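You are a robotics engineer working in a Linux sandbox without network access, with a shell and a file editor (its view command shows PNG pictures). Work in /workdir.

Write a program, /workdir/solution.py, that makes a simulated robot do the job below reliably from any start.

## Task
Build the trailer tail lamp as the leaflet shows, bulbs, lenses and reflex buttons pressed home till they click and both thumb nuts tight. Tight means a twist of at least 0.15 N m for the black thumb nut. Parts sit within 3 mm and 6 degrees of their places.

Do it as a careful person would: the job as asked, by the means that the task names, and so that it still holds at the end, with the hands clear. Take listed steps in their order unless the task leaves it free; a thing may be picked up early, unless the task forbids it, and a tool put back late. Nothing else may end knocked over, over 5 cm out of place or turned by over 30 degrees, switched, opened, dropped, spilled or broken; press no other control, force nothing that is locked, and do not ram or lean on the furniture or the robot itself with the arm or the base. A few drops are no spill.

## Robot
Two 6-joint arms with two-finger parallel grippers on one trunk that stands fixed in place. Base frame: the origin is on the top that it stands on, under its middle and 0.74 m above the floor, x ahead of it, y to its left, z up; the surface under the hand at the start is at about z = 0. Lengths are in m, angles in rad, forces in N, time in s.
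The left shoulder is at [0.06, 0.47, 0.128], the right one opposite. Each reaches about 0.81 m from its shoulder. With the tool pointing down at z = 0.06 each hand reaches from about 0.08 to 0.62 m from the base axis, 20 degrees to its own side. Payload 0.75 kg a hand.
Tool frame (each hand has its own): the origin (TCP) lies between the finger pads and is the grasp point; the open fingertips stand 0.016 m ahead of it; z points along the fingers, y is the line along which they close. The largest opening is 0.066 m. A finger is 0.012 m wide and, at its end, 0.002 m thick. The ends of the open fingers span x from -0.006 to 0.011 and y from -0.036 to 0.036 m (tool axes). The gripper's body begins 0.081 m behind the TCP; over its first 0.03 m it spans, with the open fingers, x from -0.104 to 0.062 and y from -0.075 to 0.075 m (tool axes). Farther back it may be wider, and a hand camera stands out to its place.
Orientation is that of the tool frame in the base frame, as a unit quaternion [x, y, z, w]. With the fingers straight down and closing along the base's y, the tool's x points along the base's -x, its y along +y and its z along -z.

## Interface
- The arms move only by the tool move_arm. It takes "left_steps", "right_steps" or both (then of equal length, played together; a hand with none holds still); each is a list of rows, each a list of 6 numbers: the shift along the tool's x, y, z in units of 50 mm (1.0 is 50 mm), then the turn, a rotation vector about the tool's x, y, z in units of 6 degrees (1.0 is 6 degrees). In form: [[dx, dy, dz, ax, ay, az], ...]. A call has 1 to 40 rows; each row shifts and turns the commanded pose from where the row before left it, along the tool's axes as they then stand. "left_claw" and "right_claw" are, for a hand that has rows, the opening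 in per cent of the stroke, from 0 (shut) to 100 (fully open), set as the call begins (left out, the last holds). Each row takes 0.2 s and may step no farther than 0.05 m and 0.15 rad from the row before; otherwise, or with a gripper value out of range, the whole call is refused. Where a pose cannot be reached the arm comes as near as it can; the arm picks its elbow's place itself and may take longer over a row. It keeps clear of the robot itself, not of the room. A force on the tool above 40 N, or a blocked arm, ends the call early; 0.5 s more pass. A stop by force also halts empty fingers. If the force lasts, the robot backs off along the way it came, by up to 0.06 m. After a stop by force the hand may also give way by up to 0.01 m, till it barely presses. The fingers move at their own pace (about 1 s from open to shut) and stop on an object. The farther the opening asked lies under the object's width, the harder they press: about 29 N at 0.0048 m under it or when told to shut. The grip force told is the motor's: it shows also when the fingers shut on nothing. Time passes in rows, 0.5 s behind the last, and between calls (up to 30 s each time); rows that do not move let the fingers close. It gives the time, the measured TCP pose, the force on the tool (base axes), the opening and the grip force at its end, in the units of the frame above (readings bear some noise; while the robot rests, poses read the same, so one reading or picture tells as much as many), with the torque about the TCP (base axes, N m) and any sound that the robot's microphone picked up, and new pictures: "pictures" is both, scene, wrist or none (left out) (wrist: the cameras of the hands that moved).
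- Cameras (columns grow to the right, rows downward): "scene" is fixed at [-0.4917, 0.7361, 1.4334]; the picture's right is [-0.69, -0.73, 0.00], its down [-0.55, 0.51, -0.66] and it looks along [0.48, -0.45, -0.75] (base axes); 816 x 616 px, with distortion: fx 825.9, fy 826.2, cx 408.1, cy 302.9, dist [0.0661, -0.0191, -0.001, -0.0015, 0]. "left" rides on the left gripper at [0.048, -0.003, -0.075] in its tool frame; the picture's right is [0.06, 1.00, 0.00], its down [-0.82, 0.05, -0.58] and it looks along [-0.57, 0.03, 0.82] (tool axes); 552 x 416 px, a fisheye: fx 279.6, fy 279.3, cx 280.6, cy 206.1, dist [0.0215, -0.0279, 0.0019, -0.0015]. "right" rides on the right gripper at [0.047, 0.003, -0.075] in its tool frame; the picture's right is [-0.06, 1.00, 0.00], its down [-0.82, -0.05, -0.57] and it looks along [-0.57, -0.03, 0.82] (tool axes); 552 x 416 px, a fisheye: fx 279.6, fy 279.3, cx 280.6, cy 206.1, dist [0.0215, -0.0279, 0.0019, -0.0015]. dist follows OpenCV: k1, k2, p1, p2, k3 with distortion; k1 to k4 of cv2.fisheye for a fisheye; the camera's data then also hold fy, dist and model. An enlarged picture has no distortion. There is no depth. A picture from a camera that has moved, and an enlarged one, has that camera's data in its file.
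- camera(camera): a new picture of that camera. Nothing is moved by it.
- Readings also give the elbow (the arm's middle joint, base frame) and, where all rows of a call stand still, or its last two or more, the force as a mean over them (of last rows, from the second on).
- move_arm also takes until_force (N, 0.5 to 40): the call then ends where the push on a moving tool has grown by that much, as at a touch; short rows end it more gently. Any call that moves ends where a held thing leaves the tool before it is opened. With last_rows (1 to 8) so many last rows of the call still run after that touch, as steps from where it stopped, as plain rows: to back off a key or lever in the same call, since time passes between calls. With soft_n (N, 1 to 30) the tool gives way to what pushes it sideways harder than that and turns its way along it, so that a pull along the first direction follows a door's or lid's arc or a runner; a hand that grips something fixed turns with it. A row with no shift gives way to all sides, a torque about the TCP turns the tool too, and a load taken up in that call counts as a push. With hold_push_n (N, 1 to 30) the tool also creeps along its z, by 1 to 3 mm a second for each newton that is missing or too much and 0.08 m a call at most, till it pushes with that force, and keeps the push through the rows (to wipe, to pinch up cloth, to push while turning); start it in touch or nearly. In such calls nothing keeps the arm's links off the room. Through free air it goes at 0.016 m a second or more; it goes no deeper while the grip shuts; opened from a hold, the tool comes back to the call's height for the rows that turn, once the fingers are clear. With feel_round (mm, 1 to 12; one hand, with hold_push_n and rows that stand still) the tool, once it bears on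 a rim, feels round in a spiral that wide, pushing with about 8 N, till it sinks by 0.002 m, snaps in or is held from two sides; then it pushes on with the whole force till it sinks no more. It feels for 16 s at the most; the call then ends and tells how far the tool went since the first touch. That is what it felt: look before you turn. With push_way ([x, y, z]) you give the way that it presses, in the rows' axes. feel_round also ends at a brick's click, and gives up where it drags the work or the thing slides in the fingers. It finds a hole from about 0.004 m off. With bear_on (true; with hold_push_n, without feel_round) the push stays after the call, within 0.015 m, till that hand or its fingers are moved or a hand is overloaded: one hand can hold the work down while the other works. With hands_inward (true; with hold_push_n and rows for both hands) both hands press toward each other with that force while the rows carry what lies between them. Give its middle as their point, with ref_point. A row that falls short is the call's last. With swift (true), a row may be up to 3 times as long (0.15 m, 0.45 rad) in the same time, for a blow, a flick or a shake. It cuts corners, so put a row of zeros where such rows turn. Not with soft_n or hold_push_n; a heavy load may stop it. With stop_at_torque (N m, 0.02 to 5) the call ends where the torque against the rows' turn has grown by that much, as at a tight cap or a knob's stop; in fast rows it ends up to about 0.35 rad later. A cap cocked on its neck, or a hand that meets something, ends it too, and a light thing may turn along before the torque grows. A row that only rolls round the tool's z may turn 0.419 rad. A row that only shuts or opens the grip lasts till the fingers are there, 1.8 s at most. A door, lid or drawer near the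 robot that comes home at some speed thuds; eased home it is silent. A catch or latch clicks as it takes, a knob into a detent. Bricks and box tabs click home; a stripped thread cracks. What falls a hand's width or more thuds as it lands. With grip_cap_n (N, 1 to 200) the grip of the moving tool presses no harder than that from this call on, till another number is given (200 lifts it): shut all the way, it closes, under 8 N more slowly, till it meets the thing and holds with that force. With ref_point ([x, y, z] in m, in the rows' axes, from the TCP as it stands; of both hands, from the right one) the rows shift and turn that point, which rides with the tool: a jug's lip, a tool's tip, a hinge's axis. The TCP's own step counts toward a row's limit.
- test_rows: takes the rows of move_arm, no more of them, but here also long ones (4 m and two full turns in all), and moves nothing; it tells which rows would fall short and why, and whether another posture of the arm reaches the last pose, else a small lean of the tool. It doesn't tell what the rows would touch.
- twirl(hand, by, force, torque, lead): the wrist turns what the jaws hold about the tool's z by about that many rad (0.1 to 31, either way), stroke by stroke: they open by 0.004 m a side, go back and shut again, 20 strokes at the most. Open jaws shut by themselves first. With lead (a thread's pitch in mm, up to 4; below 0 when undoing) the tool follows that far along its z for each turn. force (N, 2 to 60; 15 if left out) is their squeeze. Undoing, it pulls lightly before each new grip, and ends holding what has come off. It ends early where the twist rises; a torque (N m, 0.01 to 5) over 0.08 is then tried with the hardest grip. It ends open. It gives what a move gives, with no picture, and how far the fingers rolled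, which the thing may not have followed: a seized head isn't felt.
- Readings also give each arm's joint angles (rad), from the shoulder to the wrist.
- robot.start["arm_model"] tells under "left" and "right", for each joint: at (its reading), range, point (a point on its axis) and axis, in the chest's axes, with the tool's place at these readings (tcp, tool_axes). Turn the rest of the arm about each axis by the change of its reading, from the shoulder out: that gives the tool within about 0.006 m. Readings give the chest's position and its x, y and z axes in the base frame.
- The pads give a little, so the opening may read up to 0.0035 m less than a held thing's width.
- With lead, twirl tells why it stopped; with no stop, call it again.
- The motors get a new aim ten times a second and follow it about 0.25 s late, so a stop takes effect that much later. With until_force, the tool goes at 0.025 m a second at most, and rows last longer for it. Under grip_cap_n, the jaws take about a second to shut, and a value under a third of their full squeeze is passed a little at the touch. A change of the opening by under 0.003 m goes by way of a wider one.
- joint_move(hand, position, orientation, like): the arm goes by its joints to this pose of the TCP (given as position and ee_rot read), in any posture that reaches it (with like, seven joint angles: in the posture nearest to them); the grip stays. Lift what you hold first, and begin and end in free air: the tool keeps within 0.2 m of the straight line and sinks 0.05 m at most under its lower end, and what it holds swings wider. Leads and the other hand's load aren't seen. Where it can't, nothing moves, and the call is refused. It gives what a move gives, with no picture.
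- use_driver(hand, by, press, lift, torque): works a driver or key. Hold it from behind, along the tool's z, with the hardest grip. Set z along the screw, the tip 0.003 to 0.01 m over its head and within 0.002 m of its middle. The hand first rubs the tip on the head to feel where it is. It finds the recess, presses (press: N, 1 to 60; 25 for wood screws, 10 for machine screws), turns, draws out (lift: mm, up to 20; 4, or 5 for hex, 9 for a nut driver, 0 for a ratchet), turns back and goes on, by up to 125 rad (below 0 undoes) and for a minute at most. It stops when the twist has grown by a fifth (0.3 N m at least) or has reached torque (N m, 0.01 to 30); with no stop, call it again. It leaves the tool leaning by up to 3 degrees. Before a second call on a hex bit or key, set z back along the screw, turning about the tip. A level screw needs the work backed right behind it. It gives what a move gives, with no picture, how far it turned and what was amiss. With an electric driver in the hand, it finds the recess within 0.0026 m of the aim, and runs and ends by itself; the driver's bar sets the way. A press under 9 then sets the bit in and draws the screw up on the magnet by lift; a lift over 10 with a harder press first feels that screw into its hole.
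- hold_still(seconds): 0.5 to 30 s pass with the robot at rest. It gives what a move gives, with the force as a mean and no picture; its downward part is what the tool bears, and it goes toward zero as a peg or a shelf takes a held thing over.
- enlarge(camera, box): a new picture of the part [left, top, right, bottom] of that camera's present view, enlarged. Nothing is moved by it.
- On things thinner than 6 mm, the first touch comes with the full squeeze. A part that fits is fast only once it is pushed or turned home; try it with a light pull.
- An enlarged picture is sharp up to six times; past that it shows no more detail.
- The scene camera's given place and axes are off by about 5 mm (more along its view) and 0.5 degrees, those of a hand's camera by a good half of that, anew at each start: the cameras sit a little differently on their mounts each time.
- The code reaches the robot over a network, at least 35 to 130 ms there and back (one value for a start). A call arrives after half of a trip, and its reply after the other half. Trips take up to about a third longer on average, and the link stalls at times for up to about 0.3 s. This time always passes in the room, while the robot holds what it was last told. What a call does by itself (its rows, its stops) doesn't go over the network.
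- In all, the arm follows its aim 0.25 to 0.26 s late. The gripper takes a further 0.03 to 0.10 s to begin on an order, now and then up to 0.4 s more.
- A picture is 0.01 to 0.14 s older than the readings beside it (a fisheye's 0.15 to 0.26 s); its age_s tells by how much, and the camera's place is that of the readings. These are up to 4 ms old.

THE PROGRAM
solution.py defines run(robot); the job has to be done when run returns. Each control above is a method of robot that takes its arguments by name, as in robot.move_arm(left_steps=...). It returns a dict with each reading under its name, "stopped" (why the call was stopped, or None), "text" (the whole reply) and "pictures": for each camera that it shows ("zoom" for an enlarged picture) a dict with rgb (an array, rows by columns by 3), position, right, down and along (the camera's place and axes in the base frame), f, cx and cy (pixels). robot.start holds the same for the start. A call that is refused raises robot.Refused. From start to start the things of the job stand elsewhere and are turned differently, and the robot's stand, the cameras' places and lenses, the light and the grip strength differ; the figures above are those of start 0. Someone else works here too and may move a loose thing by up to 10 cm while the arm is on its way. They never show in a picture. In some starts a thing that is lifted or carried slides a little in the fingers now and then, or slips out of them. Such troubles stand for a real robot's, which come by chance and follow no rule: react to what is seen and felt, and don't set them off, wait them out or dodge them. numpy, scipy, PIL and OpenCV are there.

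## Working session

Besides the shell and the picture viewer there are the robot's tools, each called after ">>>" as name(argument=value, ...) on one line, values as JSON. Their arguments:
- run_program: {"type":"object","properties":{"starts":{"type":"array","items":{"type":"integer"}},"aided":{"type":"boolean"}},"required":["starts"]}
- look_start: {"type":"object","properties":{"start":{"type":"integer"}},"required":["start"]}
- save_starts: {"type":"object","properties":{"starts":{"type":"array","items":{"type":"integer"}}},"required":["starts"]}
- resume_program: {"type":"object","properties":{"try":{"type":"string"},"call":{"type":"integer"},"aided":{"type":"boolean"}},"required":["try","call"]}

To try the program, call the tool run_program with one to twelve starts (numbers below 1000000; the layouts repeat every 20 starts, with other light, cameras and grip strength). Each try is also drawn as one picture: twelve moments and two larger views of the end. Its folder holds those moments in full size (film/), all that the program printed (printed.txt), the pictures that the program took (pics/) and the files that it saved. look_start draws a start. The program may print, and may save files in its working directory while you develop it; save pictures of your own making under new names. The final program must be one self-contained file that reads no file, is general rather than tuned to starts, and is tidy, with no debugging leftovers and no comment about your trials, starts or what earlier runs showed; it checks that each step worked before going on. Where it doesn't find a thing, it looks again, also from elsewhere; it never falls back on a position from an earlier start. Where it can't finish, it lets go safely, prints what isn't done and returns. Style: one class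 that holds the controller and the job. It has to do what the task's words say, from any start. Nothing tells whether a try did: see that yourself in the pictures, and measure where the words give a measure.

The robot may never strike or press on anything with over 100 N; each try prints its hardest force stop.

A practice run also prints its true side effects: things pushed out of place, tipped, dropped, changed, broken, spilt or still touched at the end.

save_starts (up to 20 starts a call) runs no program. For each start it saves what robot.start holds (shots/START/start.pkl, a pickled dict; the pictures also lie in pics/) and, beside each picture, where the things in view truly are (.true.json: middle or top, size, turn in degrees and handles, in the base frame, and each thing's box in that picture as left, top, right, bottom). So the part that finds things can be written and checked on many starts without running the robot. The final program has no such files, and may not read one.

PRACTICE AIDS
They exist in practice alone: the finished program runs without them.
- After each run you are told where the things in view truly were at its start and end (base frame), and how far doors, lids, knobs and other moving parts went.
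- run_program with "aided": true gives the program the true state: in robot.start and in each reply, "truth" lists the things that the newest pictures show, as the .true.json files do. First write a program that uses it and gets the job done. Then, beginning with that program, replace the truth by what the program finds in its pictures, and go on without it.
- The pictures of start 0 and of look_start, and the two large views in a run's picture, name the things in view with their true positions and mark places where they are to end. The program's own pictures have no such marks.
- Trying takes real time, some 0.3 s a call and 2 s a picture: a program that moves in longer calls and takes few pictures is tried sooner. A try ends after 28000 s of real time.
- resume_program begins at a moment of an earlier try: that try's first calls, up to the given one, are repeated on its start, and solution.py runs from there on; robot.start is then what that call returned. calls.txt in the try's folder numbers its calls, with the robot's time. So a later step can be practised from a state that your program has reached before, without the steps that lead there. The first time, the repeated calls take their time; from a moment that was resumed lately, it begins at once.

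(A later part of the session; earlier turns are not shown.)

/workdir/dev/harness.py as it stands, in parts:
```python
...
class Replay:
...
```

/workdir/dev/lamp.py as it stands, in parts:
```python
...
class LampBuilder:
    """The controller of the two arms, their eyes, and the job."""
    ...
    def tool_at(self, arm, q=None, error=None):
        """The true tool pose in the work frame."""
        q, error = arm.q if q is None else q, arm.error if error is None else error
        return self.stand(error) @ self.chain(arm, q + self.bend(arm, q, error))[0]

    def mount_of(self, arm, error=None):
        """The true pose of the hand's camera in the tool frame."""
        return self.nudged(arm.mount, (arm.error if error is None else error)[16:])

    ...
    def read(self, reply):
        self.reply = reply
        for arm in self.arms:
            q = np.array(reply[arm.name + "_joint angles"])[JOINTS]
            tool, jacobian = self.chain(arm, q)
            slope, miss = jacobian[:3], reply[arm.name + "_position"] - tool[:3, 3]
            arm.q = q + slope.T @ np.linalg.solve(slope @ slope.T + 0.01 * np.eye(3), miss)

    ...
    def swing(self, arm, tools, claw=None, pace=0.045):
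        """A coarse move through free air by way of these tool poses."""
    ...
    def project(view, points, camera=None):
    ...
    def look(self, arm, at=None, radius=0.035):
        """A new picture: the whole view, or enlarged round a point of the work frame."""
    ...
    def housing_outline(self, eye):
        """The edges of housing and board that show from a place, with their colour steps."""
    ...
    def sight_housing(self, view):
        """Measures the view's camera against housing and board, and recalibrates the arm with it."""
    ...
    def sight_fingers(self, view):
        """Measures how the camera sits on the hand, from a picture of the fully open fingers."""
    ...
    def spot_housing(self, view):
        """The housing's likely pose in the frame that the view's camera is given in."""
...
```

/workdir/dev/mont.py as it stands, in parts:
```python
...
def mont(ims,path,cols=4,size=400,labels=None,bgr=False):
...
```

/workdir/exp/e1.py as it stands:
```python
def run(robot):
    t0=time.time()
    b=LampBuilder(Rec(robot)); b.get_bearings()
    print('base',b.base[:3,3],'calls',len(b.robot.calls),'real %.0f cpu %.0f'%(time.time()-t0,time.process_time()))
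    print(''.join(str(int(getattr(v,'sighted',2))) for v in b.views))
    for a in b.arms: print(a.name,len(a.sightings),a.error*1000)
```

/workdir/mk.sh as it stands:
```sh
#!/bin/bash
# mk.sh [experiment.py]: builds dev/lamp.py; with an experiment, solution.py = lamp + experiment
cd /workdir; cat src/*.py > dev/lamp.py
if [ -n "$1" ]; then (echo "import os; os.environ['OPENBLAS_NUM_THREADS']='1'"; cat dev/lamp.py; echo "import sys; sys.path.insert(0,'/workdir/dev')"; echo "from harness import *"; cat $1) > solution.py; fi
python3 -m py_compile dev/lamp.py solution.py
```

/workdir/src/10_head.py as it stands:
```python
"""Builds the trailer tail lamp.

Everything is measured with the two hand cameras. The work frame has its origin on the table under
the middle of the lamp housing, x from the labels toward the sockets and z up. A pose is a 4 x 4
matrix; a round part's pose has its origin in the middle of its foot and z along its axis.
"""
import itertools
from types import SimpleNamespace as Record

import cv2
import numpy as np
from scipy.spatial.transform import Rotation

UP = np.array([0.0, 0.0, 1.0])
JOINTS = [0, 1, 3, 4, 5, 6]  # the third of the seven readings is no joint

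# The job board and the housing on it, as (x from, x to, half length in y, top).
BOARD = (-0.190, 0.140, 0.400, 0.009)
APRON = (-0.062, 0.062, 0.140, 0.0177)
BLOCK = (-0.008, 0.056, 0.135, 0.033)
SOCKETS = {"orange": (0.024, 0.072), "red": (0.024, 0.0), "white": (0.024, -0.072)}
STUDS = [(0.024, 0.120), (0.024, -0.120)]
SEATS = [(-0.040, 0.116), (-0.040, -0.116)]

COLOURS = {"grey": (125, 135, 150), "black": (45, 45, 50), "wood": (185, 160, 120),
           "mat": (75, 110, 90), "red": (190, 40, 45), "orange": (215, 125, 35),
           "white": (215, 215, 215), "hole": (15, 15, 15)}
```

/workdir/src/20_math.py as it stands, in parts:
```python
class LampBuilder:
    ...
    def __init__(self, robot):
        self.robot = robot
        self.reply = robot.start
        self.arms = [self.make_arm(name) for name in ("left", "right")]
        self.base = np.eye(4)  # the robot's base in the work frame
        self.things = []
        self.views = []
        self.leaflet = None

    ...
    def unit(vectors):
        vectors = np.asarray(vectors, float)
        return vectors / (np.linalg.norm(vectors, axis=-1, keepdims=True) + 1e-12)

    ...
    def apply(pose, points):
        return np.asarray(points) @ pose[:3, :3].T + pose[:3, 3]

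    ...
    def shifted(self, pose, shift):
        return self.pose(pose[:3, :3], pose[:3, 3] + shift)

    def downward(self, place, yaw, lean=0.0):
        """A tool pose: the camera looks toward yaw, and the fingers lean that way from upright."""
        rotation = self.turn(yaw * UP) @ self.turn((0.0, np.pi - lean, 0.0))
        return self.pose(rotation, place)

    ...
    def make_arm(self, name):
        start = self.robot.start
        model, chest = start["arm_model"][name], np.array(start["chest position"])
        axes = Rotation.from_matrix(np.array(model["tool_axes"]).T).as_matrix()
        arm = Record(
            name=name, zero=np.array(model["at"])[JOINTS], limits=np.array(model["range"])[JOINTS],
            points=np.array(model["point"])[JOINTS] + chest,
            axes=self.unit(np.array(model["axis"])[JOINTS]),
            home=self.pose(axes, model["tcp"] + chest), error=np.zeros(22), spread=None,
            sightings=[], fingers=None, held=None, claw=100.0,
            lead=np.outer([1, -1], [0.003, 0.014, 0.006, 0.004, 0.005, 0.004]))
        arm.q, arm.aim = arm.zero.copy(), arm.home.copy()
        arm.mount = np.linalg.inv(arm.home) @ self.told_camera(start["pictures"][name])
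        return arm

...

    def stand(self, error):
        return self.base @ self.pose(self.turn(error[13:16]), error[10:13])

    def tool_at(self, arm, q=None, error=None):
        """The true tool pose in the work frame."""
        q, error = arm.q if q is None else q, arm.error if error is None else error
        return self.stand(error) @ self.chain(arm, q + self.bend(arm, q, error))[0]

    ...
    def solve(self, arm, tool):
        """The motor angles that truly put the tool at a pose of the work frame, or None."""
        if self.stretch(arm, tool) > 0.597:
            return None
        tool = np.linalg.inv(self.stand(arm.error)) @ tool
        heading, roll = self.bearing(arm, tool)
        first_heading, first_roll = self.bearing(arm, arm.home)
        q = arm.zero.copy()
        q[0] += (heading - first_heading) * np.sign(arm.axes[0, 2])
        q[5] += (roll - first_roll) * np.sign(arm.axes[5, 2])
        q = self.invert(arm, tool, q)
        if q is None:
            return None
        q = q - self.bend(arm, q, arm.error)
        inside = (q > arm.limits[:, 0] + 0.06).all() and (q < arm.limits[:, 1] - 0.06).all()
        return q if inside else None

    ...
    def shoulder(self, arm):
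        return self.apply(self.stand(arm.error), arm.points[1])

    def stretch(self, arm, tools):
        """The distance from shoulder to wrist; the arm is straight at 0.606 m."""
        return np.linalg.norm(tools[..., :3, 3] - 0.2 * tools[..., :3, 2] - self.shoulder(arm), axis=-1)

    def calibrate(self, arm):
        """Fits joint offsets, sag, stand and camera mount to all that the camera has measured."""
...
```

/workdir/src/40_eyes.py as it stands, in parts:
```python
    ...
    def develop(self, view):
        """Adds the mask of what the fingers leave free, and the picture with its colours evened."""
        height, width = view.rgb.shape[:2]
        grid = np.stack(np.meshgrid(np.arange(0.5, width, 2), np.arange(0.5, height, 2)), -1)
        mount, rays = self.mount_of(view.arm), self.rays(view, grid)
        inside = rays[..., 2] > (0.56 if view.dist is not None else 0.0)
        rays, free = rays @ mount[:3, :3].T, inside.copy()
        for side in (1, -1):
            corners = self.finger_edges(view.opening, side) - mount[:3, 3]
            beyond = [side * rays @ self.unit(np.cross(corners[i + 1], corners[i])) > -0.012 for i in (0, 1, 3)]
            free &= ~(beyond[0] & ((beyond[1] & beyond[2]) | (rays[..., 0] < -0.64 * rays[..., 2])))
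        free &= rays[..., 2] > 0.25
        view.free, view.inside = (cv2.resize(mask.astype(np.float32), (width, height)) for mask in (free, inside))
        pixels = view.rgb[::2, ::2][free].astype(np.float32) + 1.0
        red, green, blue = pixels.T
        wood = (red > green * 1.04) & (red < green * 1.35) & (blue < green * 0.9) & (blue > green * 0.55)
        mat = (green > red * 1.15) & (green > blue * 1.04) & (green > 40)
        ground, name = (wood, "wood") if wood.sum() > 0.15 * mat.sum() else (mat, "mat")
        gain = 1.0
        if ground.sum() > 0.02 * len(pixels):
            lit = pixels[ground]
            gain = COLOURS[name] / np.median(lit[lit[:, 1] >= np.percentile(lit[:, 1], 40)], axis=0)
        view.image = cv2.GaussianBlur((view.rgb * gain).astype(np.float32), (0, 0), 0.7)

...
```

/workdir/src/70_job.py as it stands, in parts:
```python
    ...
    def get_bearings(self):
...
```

>>> run_program(starts=[0,1,5,7])

```text
start 0: the program ran to its end; ended at 81 s after 64 calls; force stops 0; side effects: none; picture: runs/008_start0/film.png
truly, at the start (base frame, m): silver reflector bowl middle [0.381, 0.308, 0.019], turned -125.0 degrees; silver reflector bowl middle [0.521, -0.067, 0.019], turned 47.0 degrees; silver reflector bowl middle [0.553, 0.242, 0.015], turned 81.0 degrees; lamp bezel middle [0.275, -0.085, 0.023], turned -90.0 degrees; orange bulb middle [0.522, 0.122, 0.028], turned 124.0 degrees; amber lens middle [0.649, -0.346, 0.022], turned 99.0 degrees; red bulb middle [0.24, 0.153, 0.028], turned 104.0 degrees; red lens middle [0.371, -0.415, 0.031], turned 117.0 degrees; white bulb middle [0.274, 0.196, 0.028], turned -52.0 degrees; frosted white lens middle [0.386, -0.318, 0.031], turned 91.0 degrees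; black thumb nut middle [0.537, -0.137, 0.017], turned -7.0 degrees; red reflex button middle [0.265, 0.083, 0.019], turned -86.0 degrees; black thumb nut middle [0.533, -0.308, 0.017], turned 116.0 degrees; red reflex button middle [0.304, 0.274, 0.019], turned -81.0 degrees; tail lamp housing middle [0.4, -0.085, 0.032], turned -90.0 degrees; tail lamp job board middle [0.375, -0.085, 0.011], turned -90.0 degrees
truly, at the end (base frame, m): silver reflector bowl middle [0.381, 0.308, 0.019], turned -125.0 degrees; silver reflector bowl middle [0.521, -0.067, 0.019], turned 47.0 degrees; silver reflector bowl middle [0.553, 0.242, 0.015], turned 81.0 degrees; lamp bezel middle [0.275, -0.085, 0.023], turned -90.0 degrees; orange bulb middle [0.522, 0.122, 0.028], turned 124.0 degrees; amber lens middle [0.649, -0.346, 0.022], turned 99.0 degrees; red bulb middle [0.24, 0.153, 0.028], turned 104.0 degrees; red lens middle [0.371, -0.415, 0.031], turned 117.0 degrees; white bulb middle [0.274, 0.196, 0.028], turned -52.0 degrees; frosted white lens middle [0.386, -0.318, 0.031], turned 91.0 degrees; black thumb nut middle [0.537, -0.137, 0.017], turned -7.0 degrees; red reflex button middle [0.265, 0.083, 0.019], turned -86.0 degrees; black thumb nut middle [0.533, -0.308, 0.017], turned 116.0 degrees; red reflex button middle [0.304, 0.274, 0.019], turned -81.0 degrees; green grease pot middle [0.365, 0.855, 0.028], turned -90.0 degrees; tail lamp job board middle [0.375, -0.085, 0.011], turned -90.0 degrees
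base [-0.4  0.1  0. ] calls 64 real 106 cpu 4
21110001000011100010000
left 4 [  1.04  -1.69  -3.86 -32.48 -51.01 -12.64   3.49  12.83  -0.38   5.25 -21.66 -22.92   0.31  -0.17   2.14  -7.08  -0.81   0.37  -0.57  -1.06   1.1    0.25]
right 5 [  0.62   1.41  -3.41   6.13 -26.09 -49.67   2.94  12.63  -0.35   5.05 -10.25 -19.52   0.21  -0.15   2.41  -4.93  -0.55  -0.13  -0.78  -1.59  -1.14  -1.1 ]

start 1: the program ran to its end; ended at 81 s after 64 calls; force stops 0; side effects: none; picture: runs/008_start1/film.png
truly, at the start (base frame, m): silver reflector bowl middle [0.547, 0.272, 0.017], turned -133.0 degrees; silver reflector bowl middle [0.303, 0.127, 0.019], turned 33.0 degrees; silver reflector bowl middle [0.291, 0.235, 0.019], turned 175.0 degrees; lamp bezel middle [0.275, -0.085, 0.023], turned -90.0 degrees; orange bulb middle [0.587, 0.2, 0.019], turned -28.0 degrees; amber lens middle [0.321, -0.428, 0.031], turned 113.0 degrees; red bulb middle [0.395, 0.218, 0.028], turned 14.0 degrees; red lens middle [0.381, -0.331, 0.031], turned -178.0 degrees; white bulb middle [0.558, 0.05, 0.016], turned -102.0 degrees; frosted white lens middle [0.297, -0.341, 0.031], turned -32.0 degrees; black thumb nut middle [0.55, -0.351, 0.009], turned 126.0 degrees; red reflex button middle [0.2, 0.095, 0.01], turned 120.0 degrees; black thumb nut middle [0.27, -0.265, 0.017], turned -151.0 degrees; red reflex button middle [0.382, 0.336, 0.01], turned 121.0 degrees; tail lamp housing middle [0.4, -0.085, 0.032], turned -90.0 degrees; tail lamp job board middle [0.375, -0.085, 0.011], turned -90.0 degrees
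truly, at the end (base frame, m): silver reflector bowl middle [0.547, 0.272, 0.017], turned -133.0 degrees; silver reflector bowl middle [0.303, 0.127, 0.019], turned 33.0 degrees; silver reflector bowl middle [0.291, 0.235, 0.019], turned 175.0 degrees; lamp bezel middle [0.275, -0.085, 0.023], turned -90.0 degrees; orange bulb middle [0.587, 0.2, 0.019], turned -28.0 degrees; amber lens middle [0.321, -0.428, 0.031], turned 113.0 degrees; red bulb middle [0.395, 0.218, 0.028], turned 14.0 degrees; red lens middle [0.381, -0.331, 0.031], turned -178.0 degrees; white bulb middle [0.558, 0.05, 0.016], turned -102.0 degrees; frosted white lens middle [0.297, -0.341, 0.031], turned -32.0 degrees; black thumb nut middle [0.55, -0.351, 0.009], turned 126.0 degrees; red reflex button middle [0.2, 0.095, 0.01], turned 120.0 degrees; black thumb nut middle [0.27, -0.265, 0.017], turned -151.0 degrees; red reflex button middle [0.382, 0.336, 0.01], turned 121.0 degrees; tail lamp housing middle [0.4, -0.085, 0.032], turned -90.0 degrees; tail lamp job board middle [0.375, -0.085, 0.011], turned -90.0 degrees
base [-0.37  0.08  0.  ] calls 64 real 107 cpu 4
21010011000000000000000
left 0 [ 0.  0.  0.  0.  0.  0.  3. 12.  0.  5.  0.  0.  0.  0.  0.  0.  0.  0.  0.  0.  0.  0.]
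right 5 [  2.67   2.93   0.69 -97.74  -6.59  24.61   3.14  12.09  -0.91   5.69 -49.8    7.8   -0.75  -0.67   1.67  23.48  -1.52   2.87   1.54  -0.34   2.23   0.22]

start 5: the program ran to its end; ended at 72 s after 61 calls; force stops 0; side effects: none; picture: runs/008_start5/film.png
truly, at the start (base frame, m): silver reflector bowl middle [0.346, 0.296, 0.019], turned -8.0 degrees; silver reflector bowl middle [0.151, 0.272, 0.019], turned -150.0 degrees; silver reflector bowl middle [0.43, 0.196, 0.019], turned -5.0 degrees; lamp bezel middle [0.175, 0.015, 0.023], turned -90.0 degrees; orange bulb middle [0.277, 0.253, 0.028], turned -72.0 degrees; amber lens middle [0.19, -0.215, 0.031], turned -177.0 degrees; red bulb middle [0.145, 0.212, 0.028], turned -95.0 degrees; red lens middle [0.264, -0.23, 0.031], turned 76.0 degrees; white bulb middle [0.365, 0.41, 0.028], turned -23.0 degrees; frosted white lens middle [0.234, -0.319, 0.031], turned -175.0 degrees; black thumb nut middle [0.098, -0.078, 0.009], turned 38.0 degrees; red reflex button middle [0.255, 0.371, 0.019], turned -26.0 degrees; black thumb nut middle [0.427, -0.102, 0.017], turned -179.0 degrees; red reflex button middle [0.423, 0.424, 0.01], turned -79.0 degrees; tail lamp housing middle [0.3, 0.015, 0.032], turned -90.0 degrees; tail lamp job board middle [0.275, 0.015, 0.011], turned -90.0 degrees
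truly, at the end (base frame, m): silver reflector bowl middle [0.346, 0.296, 0.019], turned -8.0 degrees; silver reflector bowl middle [0.151, 0.272, 0.019], turned -150.0 degrees; silver reflector bowl middle [0.43, 0.196, 0.019], turned -5.0 degrees; lamp bezel middle [0.175, 0.015, 0.023], turned -90.0 degrees; orange bulb middle [0.277, 0.253, 0.028], turned -72.0 degrees; amber lens middle [0.19, -0.215, 0.031], turned -177.0 degrees; red bulb middle [0.145, 0.212, 0.028], turned -95.0 degrees; red lens middle [0.264, -0.23, 0.031], turned 76.0 degrees; white bulb middle [0.365, 0.41, 0.028], turned -23.0 degrees; frosted white lens middle [0.234, -0.319, 0.031], turned -175.0 degrees; black thumb nut middle [0.098, -0.078, 0.009], turned 38.0 degrees; red reflex button middle [0.255, 0.371, 0.019], turned -26.0 degrees; black thumb nut middle [0.427, -0.102, 0.017], turned -179.0 degrees; red reflex button middle [0.423, 0.424, 0.01], turned -79.0 degrees
base [-0.31  0.01  0.  ] calls 61 real 100 cpu 4
21110001000011100010000
left 5 [ -1.19   3.12   5.64  17.07  35.41  -2.47   3.02  10.95  -1.27   5.16  14.28 -26.42  -2.81  -3.36  -1.08   3.69  -5.28  -0.08   3.58  -0.55  -3.27   0.01]
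right 4 [ -0.09   0.91  -1.83 -29.87  23.87 -10.21   2.92  12.29  -0.39   4.92   4.12 -21.47   0.51  -1.09   1.53  -1.55  -2.46  -0.77  -1.68  -0.24  -1.25  -0.09]

start 7: the program ran to its end; ended at 82 s after 67 calls; force stops 0; side effects: none; picture: runs/008_start7/film.png
truly, at the start (base frame, m): silver reflector bowl middle [0.336, 0.254, 0.019], turned 14.0 degrees; silver reflector bowl middle [0.266, 0.125, 0.019], turned -16.0 degrees; silver reflector bowl middle [0.55, 0.188, 0.016], turned 9.0 degrees; lamp bezel middle [0.275, -0.085, 0.023], turned -90.0 degrees; orange bulb middle [0.462, 0.25, 0.028], turned -165.0 degrees; amber lens middle [0.483, -0.458, 0.031], turned 177.0 degrees; red bulb middle [0.413, 0.307, 0.028], turned 108.0 degrees; red lens middle [0.356, -0.435, 0.031], turned 179.0 degrees; white bulb middle [0.411, 0.086, 0.028], turned -167.0 degrees; frosted white lens middle [0.262, -0.275, 0.031], turned 5.0 degrees; black thumb nut middle [0.507, -0.337, 0.017], turned -50.0 degrees; red reflex button middle [0.252, 0.199, 0.019], turned 87.0 degrees; black thumb nut middle [0.202, -0.121, 0.012], turned -16.0 degrees; red reflex button middle [0.569, 0.265, 0.01], turned 165.0 degrees; tail lamp housing middle [0.4, -0.085, 0.032], turned -90.0 degrees; tail lamp job board middle [0.375, -0.085, 0.011], turned -90.0 degrees
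truly, at the end (base frame, m): silver reflector bowl middle [0.336, 0.254, 0.019], turned 14.0 degrees; silver reflector bowl middle [0.266, 0.125, 0.019], turned -16.0 degrees; silver reflector bowl middle [0.55, 0.188, 0.016], turned 9.0 degrees; lamp bezel middle [0.275, -0.085, 0.023], turned -90.0 degrees; orange bulb middle [0.462, 0.25, 0.028], turned -165.0 degrees; amber lens middle [0.483, -0.458, 0.031], turned 177.0 degrees; red bulb middle [0.413, 0.307, 0.028], turned 108.0 degrees; red lens middle [0.356, -0.435, 0.031], turned 179.0 degrees; white bulb middle [0.411, 0.086, 0.028], turned -167.0 degrees; frosted white lens middle [0.262, -0.275, 0.031], turned 5.0 degrees; black thumb nut middle [0.507, -0.337, 0.017], turned -50.0 degrees; black thumb nut middle [0.202, -0.121, 0.012], turned -16.0 degrees; red reflex button middle [0.569, 0.265, 0.01], turned 165.0 degrees; tail lamp housing middle [0.4, -0.085, 0.032], turned -90.0 degrees; tail lamp job board middle [0.375, -0.085, 0.011], turned -90.0 degrees
base [-0.41  0.05  0.  ] calls 67 real 107 cpu 4
21110011000010100110000
left 6 [  0.6    0.41  -0.29  53.32  19.59  68.92   2.4   11.99  -0.65   4.69  20.71  37.05   0.69  -0.1   -0.25 -89.94   2.05   0.66  -2.23   0.1    0.64  -1.64]
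right 4 [  -1.86    4.06    0.17  -10.78   42.53  -17.56    2.37   11.81    0.01    4.56   14.9    37.84    0.02   -2.11   -0.18 -103.04   -0.4     2.5    -0.61    0.26   -1.25   -0.67]
```

```bash
cd /workdir; cat > dev/t2.py <<'E'
import sys; sys.path.insert(0,'/workdir/dev')
from harness import *; from lamp import *; from mont import mont
def load(run,stop=None):
    b=LampBuilder(Replay(run,stop))
    try: b.get_bearings()
    except Done: pass
    return b
def draw(b,v):
    im=np.clip(v.image,0,255).astype(np.uint8).copy()
    cam=b.tool_at(v.arm,v.q)@b.mount_of(v.arm)
    P,_,_=b.housing_outline(cam[:3,3])
    for p in b.project(v,P,cam): cv2.circle(im,(int(p[0]*16),int(p[1]*16)),12,(0,255,255),-1,cv2.LINE_AA,4)
    im[v.free<0.5]//=2
    return im
if __name__=='__main__':
    b=load(sys.argv[1])
    print(''.join(str(int(getattr(v,'sighted',2))) for v in b.views))
    for a in b.arms: print(a.name,len(a.sightings),a.error*1000)
    mont([draw(b,v) for v in b.views],'pics/m.png',5,400,[f'{i} {v.arm.name} {getattr(v,"sighted",2)}' for i,v in enumerate(b.views)])
E
python3 dev/t2.py runs/008_start1
```

```text
21010011000000000000000
left 0 [ 0.  0.  0.  0.  0.  0.  3. 12.  0.  5.  0.  0.  0.  0.  0.  0.  0.  0.  0.  0.  0.  0.]
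right 5 [  2.67   2.93   0.69 -97.74  -6.59  24.61   3.14  12.09  -0.91   5.69 -49.8    7.8   -0.75  -0.67   1.67  23.48  -1.52   2.87   1.54  -0.34   2.23   0.22]
```

View /workdir/pics/m.png

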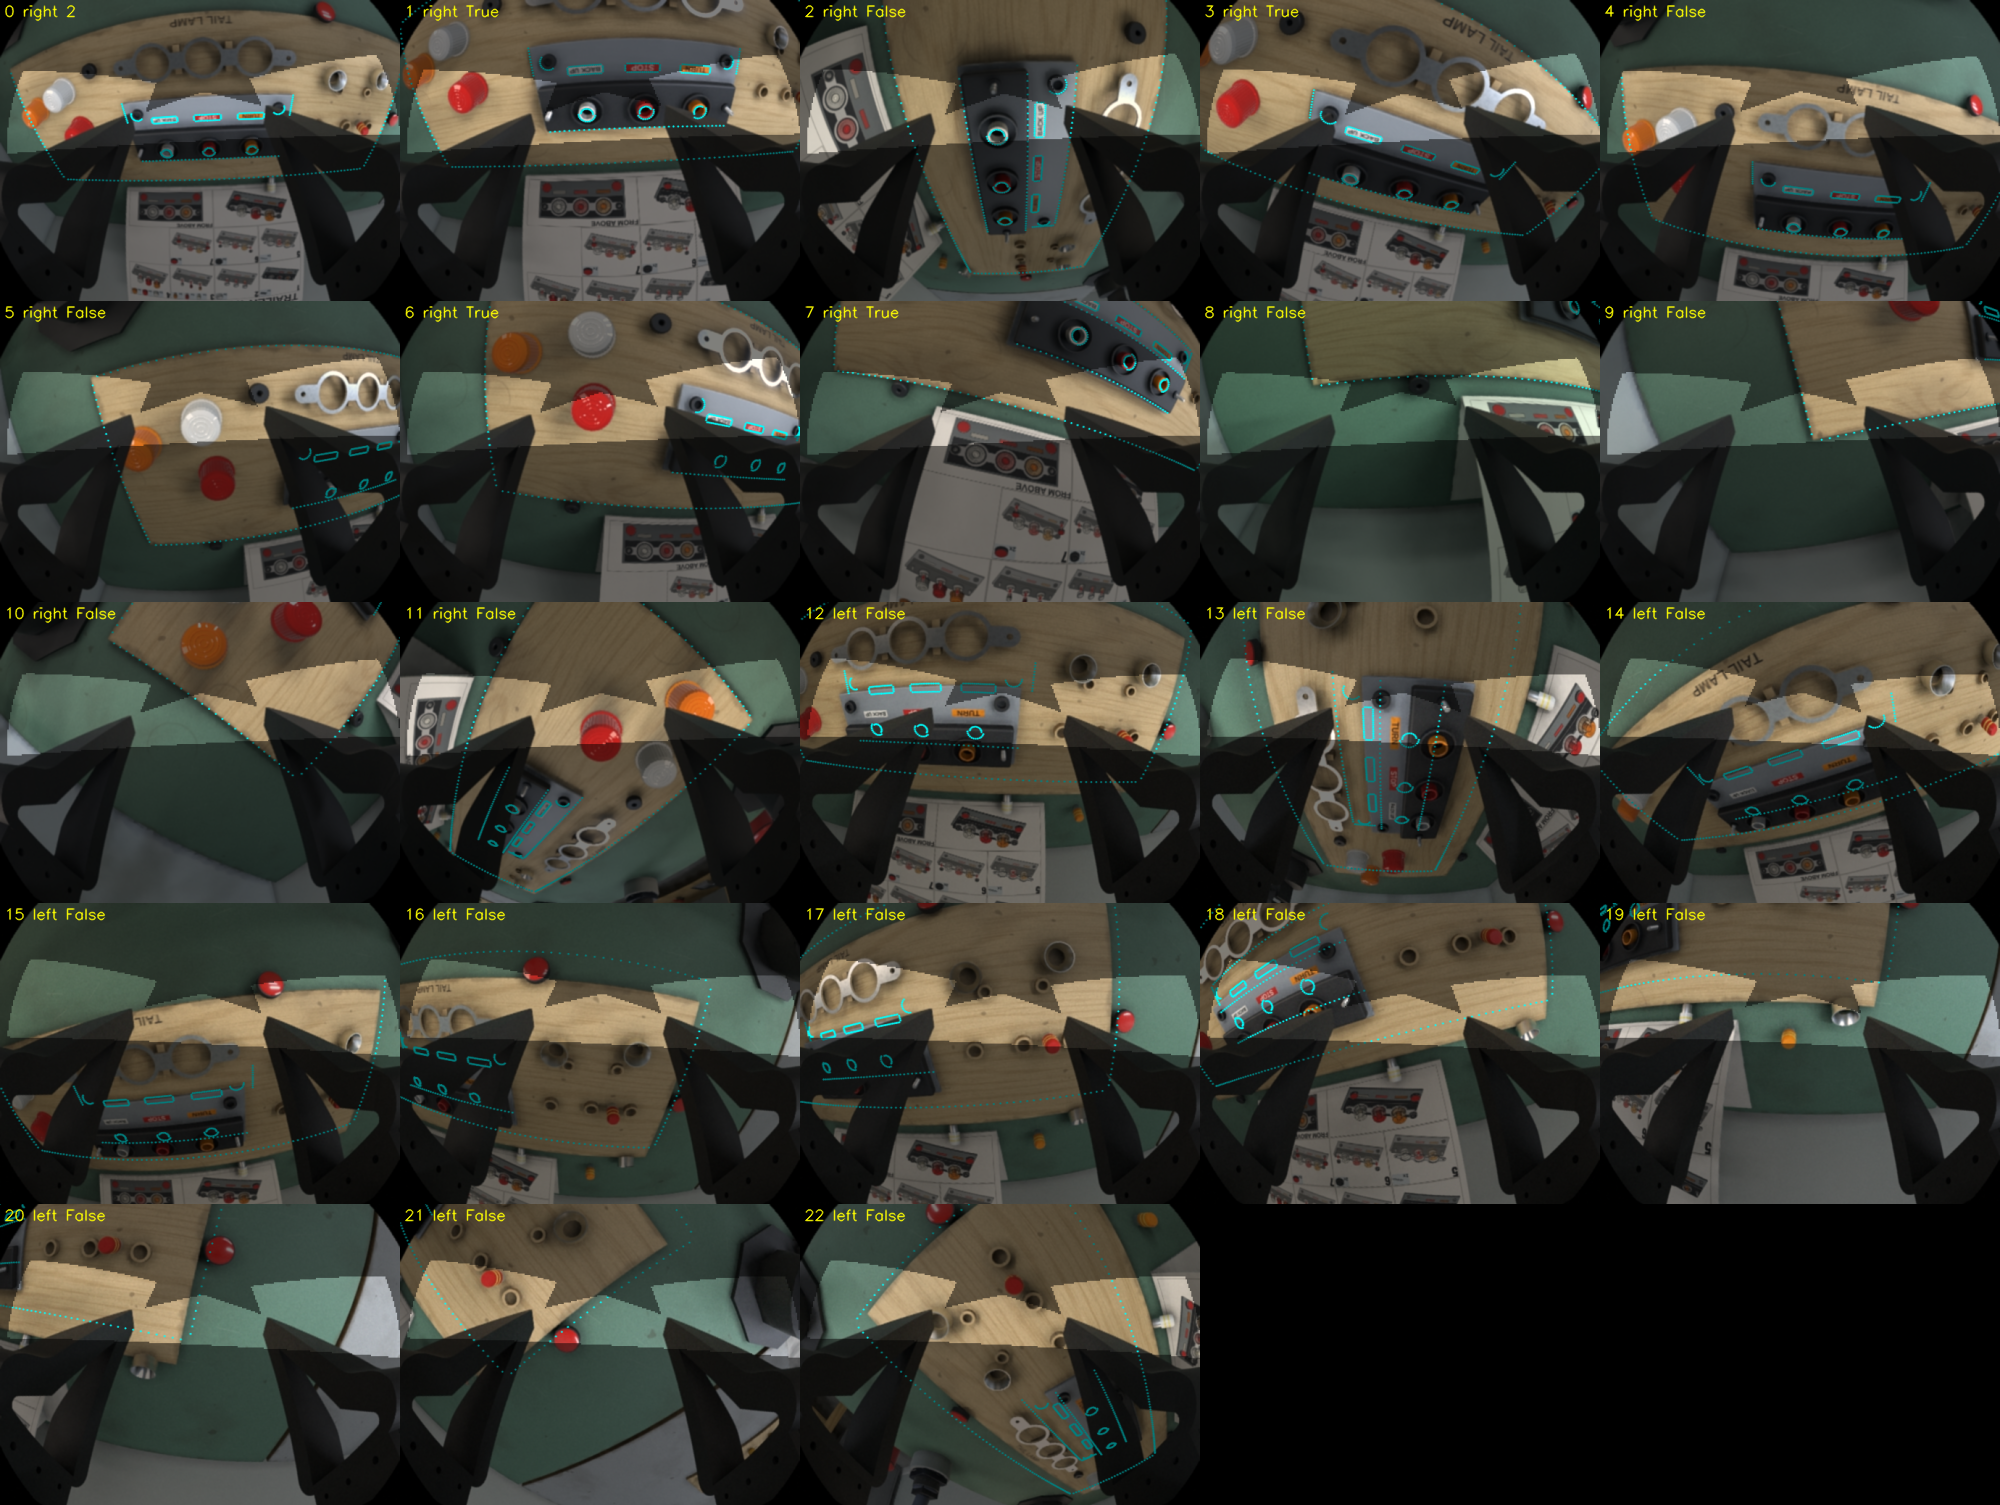

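```bash
cd /workdir; python3 - <<'E'
s=open('src/40_eyes.py').read()
s=s.replace("corners[i])) > -0.012 for i","corners[i])) < 0.012 for i")
open('src/40_eyes.py','w').write(s)
E
./mk.sh exp/e1.py; python3 dev/t2.py runs/008_start0
```

```text
replay diverged at 5 move_arm camera
2
left 1 [  1.62  -4.11  -3.09 -26.75 -45.46 -13.93   3.45  12.59   0.     4.99 -27.25  21.19   0.06  -0.98  -1.53  -5.37   0.49   0.36  -0.13   0.73  -1.17   0.27]
right 0 [0. 0. 0. 0. 0. 0. 0. 0. 0. 0. 0. 0. 0. 0. 0. 0. 0. 0. 0. 0. 0. 0.]
```

View /workdir/pics/m.png

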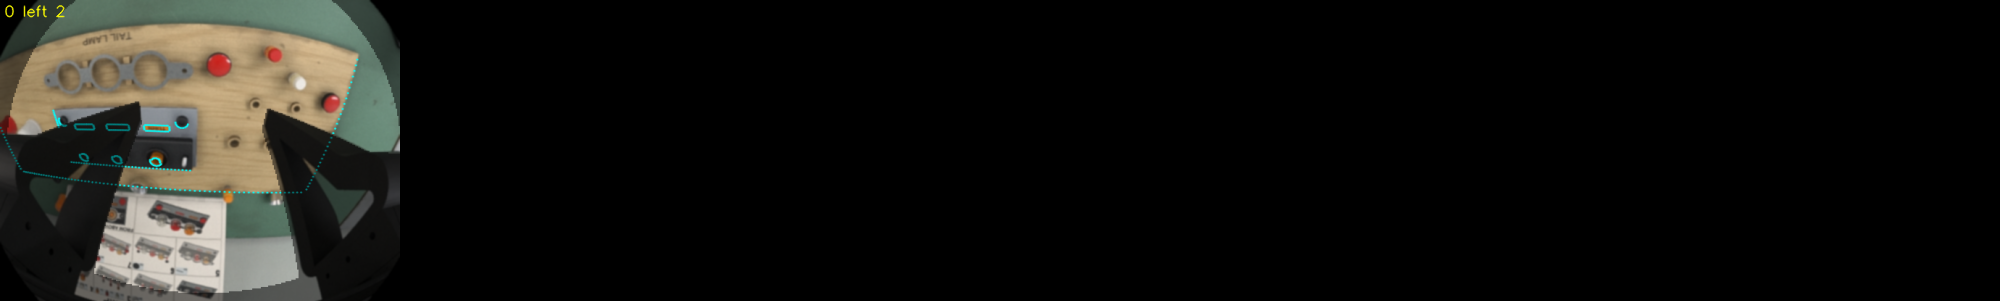

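```bash
cd /workdir; python3 - <<'E'
s=open('src/10_head.py').read()
s=s.replace("        self.base = np.eye(4)  # the robot's base in the work frame\n","")
open('src/10_head.py','w').write(s)
s=open('src/20_math.py').read()
s=s.replace("def stand(self, error):\n        return self.base @","def stand(self, arm, error=None):\n        \"\"\"The pose of the robot's base in the work frame, as this arm has found it.\"\"\"\n        error = arm.error if error is None else error\n        return arm.base @")
s=s.replace("self.stand(error)","self.stand(arm, error)").replace("self.stand(arm.error)","self.stand(arm)")
s=s.replace("error=np.zeros(22), spread=None,","base=np.eye(4), error=np.zeros(22), spread=None,")
open('src/20_math.py','w').write(s)
E
cat > src/70_job.py <<'E'

    # ------------------------------------------------------------------ getting to know the work

    def side(self, arm):
        return np.sign(arm.points[0, 1])

    def other(self, arm):
        return self.arms[arm is self.arms[0]]

    def reachable(self, arm, tool):
        """The pose, drawn toward the arm's shoulder as far as it takes to be in easy reach."""
        inward = self.unit((self.shoulder(arm) - tool[:3, 3]) * (1, 1, 0))
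        while self.stretch(arm, tool) > 0.575:
            tool = self.shifted(tool, 0.01 * inward)
        return tool

    def park(self, arm):
        self.swing(arm, [self.stand(arm) @ self.downward((0.28, 0.50 * self.side(arm), 0.2), 0.0)])

    def find_housing(self, arm):
        """Ties the arm to the work frame by a first good picture of the housing."""
        places = [(0.27, 0.03), (0.35, 0.05), (0.2, 0.1), (0.27, 0.2), (0.42, 0.15)]
        places = [(x, y * self.side(arm), 0.22) for x, y in places]
        if self.other(arm).sightings:
            places.insert(0, self.apply(np.linalg.inv(self.stand(self.other(arm))), (0.0, 0.0, 0.2)))
        self.park(self.other(arm))
        for place in places:
            arm.base = np.eye(4)
            self.calibrate(arm)
            self.swing(arm, [self.reachable(arm, self.downward(place, 0.0))], 100)
            view = self.look(arm)
            score, housing = self.spot_housing(view)
            arm.base = np.linalg.inv(housing)
            view.camera = arm.base @ view.camera
            self.calibrate(arm)
            if score > 0.25 and self.sight_housing(view):
                self.views.append(view)
                return True
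        return False

    def tour(self, arm, stops):
        """Takes whole pictures from these (x, y, z, yaw, lean), with y and yaw for the left arm."""
        side = self.side(arm)
        for x, y, z, yaw, lean in stops:
            tool = self.reachable(arm, self.downward((x, y * side, z), np.radians(yaw) * side, np.radians(lean)))
            if self.solve(arm, tool) is None:
                continue
            self.swing(arm, [tool], 100)
            view = self.look(arm)
            view.sighted = self.sight_housing(view)
            self.views.append(view)
            if not any(sighting.q is None for sighting in arm.sightings) and y > 0.2:
                self.sight_fingers(self.look(arm, self.apply(self.tool_at(arm), (0.0, 0.0, 0.005)), 0.043))

    def get_bearings(self):
        stops = [(0.0, 0.08, 0.15, -45, 0), (0.0, 0.11, 0.14, -100, 0), (0.0, 0.06, 0.12, 20, 0),
                 (-0.14, 0.08, 0.18, 0, 0), (-0.14, 0.30, 0.18, 0, 0), (-0.04, 0.36, 0.18, 0, 0),
                 (-0.04, 0.20, 0.18, 0, 0), (0.09, 0.10, 0.18, 0, 0), (0.08, 0.33, 0.18, 0, 0),
                 (0.19, 0.31, 0.18, 0, 0), (0.0, 0.36, 0.17, -90, 0)]
        for arm in self.arms:
            self.find_housing(arm)
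            self.tour(arm, stops)
        self.park(arm)
E
sed -i "s/print('base',b.base\[:3,3\],/print('base',[b.stand(a)[:3,3]*1000 for a in b.arms],/" exp/e1.py
./mk.sh exp/e1.py
```

```text
(no output)
```

>>> run_program(starts=[1,2,9,14])

```text
start 1: the program ran to its end; ended at 68 s after 61 calls; force stops 0; side effects: none; picture: runs/009_start1/film.png
truly, at the start (base frame, m): silver reflector bowl middle [0.547, 0.272, 0.017], turned -133.0 degrees; silver reflector bowl middle [0.303, 0.127, 0.019], turned 33.0 degrees; silver reflector bowl middle [0.291, 0.235, 0.019], turned 175.0 degrees; lamp bezel middle [0.275, -0.085, 0.023], turned -90.0 degrees; orange bulb middle [0.587, 0.2, 0.019], turned -28.0 degrees; amber lens middle [0.321, -0.428, 0.031], turned 113.0 degrees; red bulb middle [0.395, 0.218, 0.028], turned 14.0 degrees; red lens middle [0.381, -0.331, 0.031], turned -178.0 degrees; white bulb middle [0.558, 0.05, 0.016], turned -102.0 degrees; frosted white lens middle [0.297, -0.341, 0.031], turned -32.0 degrees; black thumb nut middle [0.55, -0.351, 0.009], turned 126.0 degrees; red reflex button middle [0.2, 0.095, 0.01], turned 120.0 degrees; black thumb nut middle [0.27, -0.265, 0.017], turned -151.0 degrees; red reflex button middle [0.382, 0.336, 0.01], turned 121.0 degrees; tail lamp housing middle [0.4, -0.085, 0.032], turned -90.0 degrees; tail lamp job board middle [0.375, -0.085, 0.011], turned -90.0 degrees
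truly, at the end (base frame, m): silver reflector bowl middle [0.547, 0.272, 0.017], turned -133.0 degrees; silver reflector bowl middle [0.303, 0.127, 0.019], turned 33.0 degrees; silver reflector bowl middle [0.291, 0.235, 0.019], turned 175.0 degrees; lamp bezel middle [0.275, -0.085, 0.023], turned -90.0 degrees; orange bulb middle [0.587, 0.2, 0.019], turned -28.0 degrees; amber lens middle [0.321, -0.428, 0.031], turned 113.0 degrees; red bulb middle [0.395, 0.218, 0.028], turned 14.0 degrees; red lens middle [0.381, -0.331, 0.031], turned -178.0 degrees; white bulb middle [0.558, 0.05, 0.016], turned -102.0 degrees; frosted white lens middle [0.297, -0.341, 0.031], turned -32.0 degrees; black thumb nut middle [0.55, -0.351, 0.009], turned 126.0 degrees; red reflex button middle [0.2, 0.095, 0.01], turned 120.0 degrees; black thumb nut middle [0.27, -0.265, 0.017], turned -151.0 degrees; red reflex button middle [0.382, 0.336, 0.01], turned 121.0 degrees
base [array([-399.  ,   85.26,   -1.9 ]), array([-416.16,   86.22,   -2.29])] calls 61 real 92 cpu 4
211111111101211111111101
left 11 [ 0.18  1.71  2.   -7.61 11.87 -5.25  3.67 11.74 -0.14  4.4   1.   -4.74 -1.9   2.28 -2.14 -2.77 -0.85  2.41  2.16 -2.91  0.62 -0.15]
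right 11 [   2.07   -2.06   -3.77 -100.79   -1.5    28.74    1.04   12.74    0.26    3.99  -36.16   16.22   -2.29   -4.71    3.53   29.27   -1.96    2.21    3.06   -3.93    6.05    0.42]

start 2: the program crashed; ended at 17 s after 13 calls; force stops 0; side effects: none; picture: runs/009_start2/film.png
truly, at the start (base frame, m): silver reflector bowl middle [0.222, 0.148, 0.019], turned 153.0 degrees; silver reflector bowl middle [0.381, 0.356, 0.019], turned 176.0 degrees; silver reflector bowl middle [0.454, -0.097, 0.019], turned 79.0 degrees; lamp bezel middle [0.225, -0.035, 0.023], turned -90.0 degrees; orange bulb middle [0.516, 0.359, 0.009], turned 90.0 degrees; amber lens middle [0.351, -0.406, 0.031], turned -90.0 degrees; red bulb middle [0.323, 0.178, 0.028], turned 121.0 degrees; red lens middle [0.358, -0.274, 0.031], turned 91.0 degrees; white bulb middle [0.552, 0.226, 0.019], turned -171.0 degrees; frosted white lens middle [0.459, 0.001, 0.031], turned 2.0 degrees; black thumb nut middle [0.242, -0.216, 0.017], turned -34.0 degrees; red reflex button middle [0.416, 0.176, 0.019], turned 5.0 degrees; black thumb nut middle [0.417, -0.207, 0.017], turned -98.0 degrees; red reflex button middle [0.331, 0.277, 0.019], turned -160.0 degrees; tail lamp housing middle [0.35, -0.035, 0.032], turned -90.0 degrees; tail lamp job board middle [0.325, -0.035, 0.011], turned -90.0 degrees
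truly, at the end (base frame, m): silver reflector bowl middle [0.222, 0.148, 0.019], turned 153.0 degrees; silver reflector bowl middle [0.381, 0.356, 0.019], turned 176.0 degrees; silver reflector bowl middle [0.454, -0.097, 0.019], turned 79.0 degrees; lamp bezel middle [0.225, -0.035, 0.023], turned -90.0 degrees; orange bulb middle [0.516, 0.359, 0.009], turned 90.0 degrees; amber lens middle [0.351, -0.406, 0.031], turned -90.0 degrees; red bulb middle [0.323, 0.178, 0.028], turned 121.0 degrees; red lens middle [0.358, -0.274, 0.031], turned 91.0 degrees; white bulb middle [0.552, 0.226, 0.019], turned -171.0 degrees; frosted white lens middle [0.459, 0.001, 0.031], turned 2.0 degrees; black thumb nut middle [0.242, -0.216, 0.017], turned -34.0 degrees; red reflex button middle [0.416, 0.176, 0.019], turned 5.0 degrees; black thumb nut middle [0.417, -0.207, 0.017], turned -98.0 degrees; red reflex button middle [0.331, 0.277, 0.019], turned -160.0 degrees; tail lamp job board middle [0.325, -0.035, 0.011], turned -90.0 degrees; tail lamp housing middle [0.35, -0.035, 0.032], turned -90.0 degrees
Traceback (most recent call last):
  File "solution.py", line 637, in run
    b=LampBuilder(Rec(robot)); b.get_bearings()
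                               ~~~~~~~~~~~~~~^^
  File "solution.py", line 627, in get_bearings
    self.tour(arm, stops)
    ~~~~~~~~~^^^^^^^^^^^^
  File "solution.py", line 615, in tour
    view.sighted = self.sight_housing(view)
                   ~~~~~~~~~~~~~~~~~~^^^^^^
  File "solution.py", line 516, in sight_housing
    self.add_sighting(arm, view.q, view.camera, fit.information, (0.0003, 0.001))
    ~~~~~~~~~~~~~~~~~^^^^^^^^^^^^^^^^^^^^^^^^^^^^^^^^^^^^^^^^^^^^^^^^^^^^^^^^^^^^
  File "solution.py", line 455, in add_sighting
    root = np.linalg.cholesky(np.linalg.inv(spread)).T
           ~~~~~~~~~~~~~~~~~~^^^^^^^^^^^^^^^^^^^^^^^
numpy.linalg.LinAlgError: Matrix is not positive definite

start 9: the program ran to its end; ended at 72 s after 61 calls; force stops 0; side effects: none; picture: runs/009_start9/film.png
truly, at the start (base frame, m): silver reflector bowl middle [0.315, 0.355, 0.019], turned 73.0 degrees; silver reflector bowl middle [0.213, 0.271, 0.019], turned 170.0 degrees; silver reflector bowl middle [0.417, 0.352, 0.019], turned -158.0 degrees; lamp bezel middle [0.225, 0.015, 0.023], turned -90.0 degrees; orange bulb middle [0.507, -0.072, 0.016], turned 54.0 degrees; amber lens middle [0.29, -0.338, 0.031], turned 152.0 degrees; red bulb middle [0.218, 0.382, 0.028], turned 83.0 degrees; red lens middle [0.397, -0.394, 0.029], turned 91.0 degrees; white bulb middle [0.3, 0.203, 0.028], turned -159.0 degrees; frosted white lens middle [0.463, 0.126, 0.031], turned 40.0 degrees; black thumb nut middle [0.397, -0.316, 0.017], turned 98.0 degrees; red reflex button middle [0.299, 0.432, 0.01], turned 168.0 degrees; black thumb nut middle [0.462, -0.147, 0.017], turned -116.0 degrees; red reflex button middle [0.51, 0.363, 0.01], turned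 -146.0 degrees; tail lamp housing middle [0.35, 0.015, 0.032], turned -90.0 degrees; tail lamp job board middle [0.325, 0.015, 0.011], turned -90.0 degrees
truly, at the end (base frame, m): silver reflector bowl middle [0.315, 0.355, 0.019], turned 73.0 degrees; silver reflector bowl middle [0.213, 0.271, 0.019], turned 170.0 degrees; silver reflector bowl middle [0.417, 0.352, 0.019], turned -158.0 degrees; lamp bezel middle [0.225, 0.015, 0.023], turned -90.0 degrees; orange bulb middle [0.507, -0.072, 0.016], turned 54.0 degrees; amber lens middle [0.29, -0.338, 0.031], turned 152.0 degrees; red bulb middle [0.218, 0.382, 0.028], turned 83.0 degrees; red lens middle [0.397, -0.394, 0.029], turned 91.0 degrees; white bulb middle [0.3, 0.203, 0.028], turned -159.0 degrees; frosted white lens middle [0.463, 0.126, 0.031], turned 40.0 degrees; black thumb nut middle [0.397, -0.316, 0.017], turned 98.0 degrees; red reflex button middle [0.299, 0.432, 0.01], turned 168.0 degrees; black thumb nut middle [0.462, -0.147, 0.017], turned -116.0 degrees; red reflex button middle [0.51, 0.363, 0.01], turned -146.0 degrees
base [array([-347.99,  -15.53,   -1.1 ]), array([-347.47,  -15.19,   -0.04])] calls 61 real 97 cpu 4
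211111111101211111111101
left 11 [ -0.15  -3.98  -0.9  -10.09  28.45  40.79   2.35  12.2   -0.07   4.8   -2.99 -15.53  -1.1   -1.34   4.21  -3.4   -3.02   0.93   1.92   0.07  -1.68  -1.01]
right 11 [  1.26  -6.89  -1.27  12.33   9.75  71.77   3.02  12.23  -0.15   4.73   1.02 -31.43  -0.04   1.77   7.87  98.57  -3.1   -1.24  -0.22  -5.43  -1.59   1.73]

start 14: the program crashed; ended at 26 s after 26 calls; force stops 0; side effects: none; picture: runs/009_start14/film.png
truly, at the start (base frame, m): silver reflector bowl middle [0.246, 0.162, 0.019], turned 163.0 degrees; silver reflector bowl middle [0.29, 0.23, 0.019], turned 152.0 degrees; silver reflector bowl middle [0.36, 0.142, 0.019], turned -53.0 degrees; lamp bezel middle [0.275, -0.035, 0.023], turned -90.0 degrees; orange bulb middle [0.569, 0.252, 0.01], turned -82.0 degrees; amber lens middle [0.348, -0.342, 0.031], turned -7.0 degrees; red bulb middle [0.463, 0.422, 0.019], turned -139.0 degrees; red lens middle [0.414, -0.449, 0.028], turned -69.0 degrees; white bulb middle [0.219, 0.047, 0.028], turned 3.0 degrees; frosted white lens middle [0.503, -0.379, 0.031], turned -32.0 degrees; black thumb nut middle [0.281, -0.201, 0.017], turned -177.0 degrees; red reflex button middle [0.467, 0.305, 0.019], turned 12.0 degrees; black thumb nut middle [0.554, -0.277, 0.012], turned -92.0 degrees; red reflex button middle [0.269, 0.335, 0.019], turned 55.0 degrees; tail lamp housing middle [0.4, -0.035, 0.032], turned -90.0 degrees; tail lamp job board middle [0.375, -0.035, 0.011], turned -90.0 degrees
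truly, at the end (base frame, m): silver reflector bowl middle [0.246, 0.162, 0.019], turned 163.0 degrees; silver reflector bowl middle [0.29, 0.23, 0.019], turned 152.0 degrees; silver reflector bowl middle [0.36, 0.142, 0.019], turned -53.0 degrees; lamp bezel middle [0.275, -0.035, 0.023], turned -90.0 degrees; orange bulb middle [0.569, 0.252, 0.01], turned -82.0 degrees; amber lens middle [0.348, -0.342, 0.031], turned -7.0 degrees; red bulb middle [0.463, 0.422, 0.019], turned -139.0 degrees; red lens middle [0.414, -0.449, 0.028], turned -69.0 degrees; white bulb middle [0.219, 0.047, 0.028], turned 3.0 degrees; frosted white lens middle [0.503, -0.379, 0.031], turned -32.0 degrees; black thumb nut middle [0.281, -0.201, 0.017], turned -177.0 degrees; red reflex button middle [0.467, 0.305, 0.019], turned 12.0 degrees; black thumb nut middle [0.554, -0.277, 0.012], turned -92.0 degrees; tail lamp leaflet middle [0.661, -0.033, 0.133], turned -91.0 degrees; tail lamp housing middle [0.4, -0.035, 0.032], turned -90.0 degrees; tail lamp job board middle [0.375, -0.035, 0.011], turned -90.0 degrees
Traceback (most recent call last):
  File "solution.py", line 637, in run
    b=LampBuilder(Rec(robot)); b.get_bearings()
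                               ~~~~~~~~~~~~~~^^
  File "solution.py", line 627, in get_bearings
    self.tour(arm, stops)
    ~~~~~~~~~^^^^^^^^^^^^
  File "solution.py", line 615, in tour
    view.sighted = self.sight_housing(view)
                   ~~~~~~~~~~~~~~~~~~^^^^^^
  File "solution.py", line 516, in sight_housing
    self.add_sighting(arm, view.q, view.camera, fit.information, (0.0003, 0.001))
    ~~~~~~~~~~~~~~~~~^^^^^^^^^^^^^^^^^^^^^^^^^^^^^^^^^^^^^^^^^^^^^^^^^^^^^^^^^^^^
  File "solution.py", line 455, in add_sighting
    root = np.linalg.cholesky(np.linalg.inv(spread)).T
           ~~~~~~~~~~~~~~~~~~^^^^^^^^^^^^^^^^^^^^^^^
numpy.linalg.LinAlgError: Matrix is not positive definite
```

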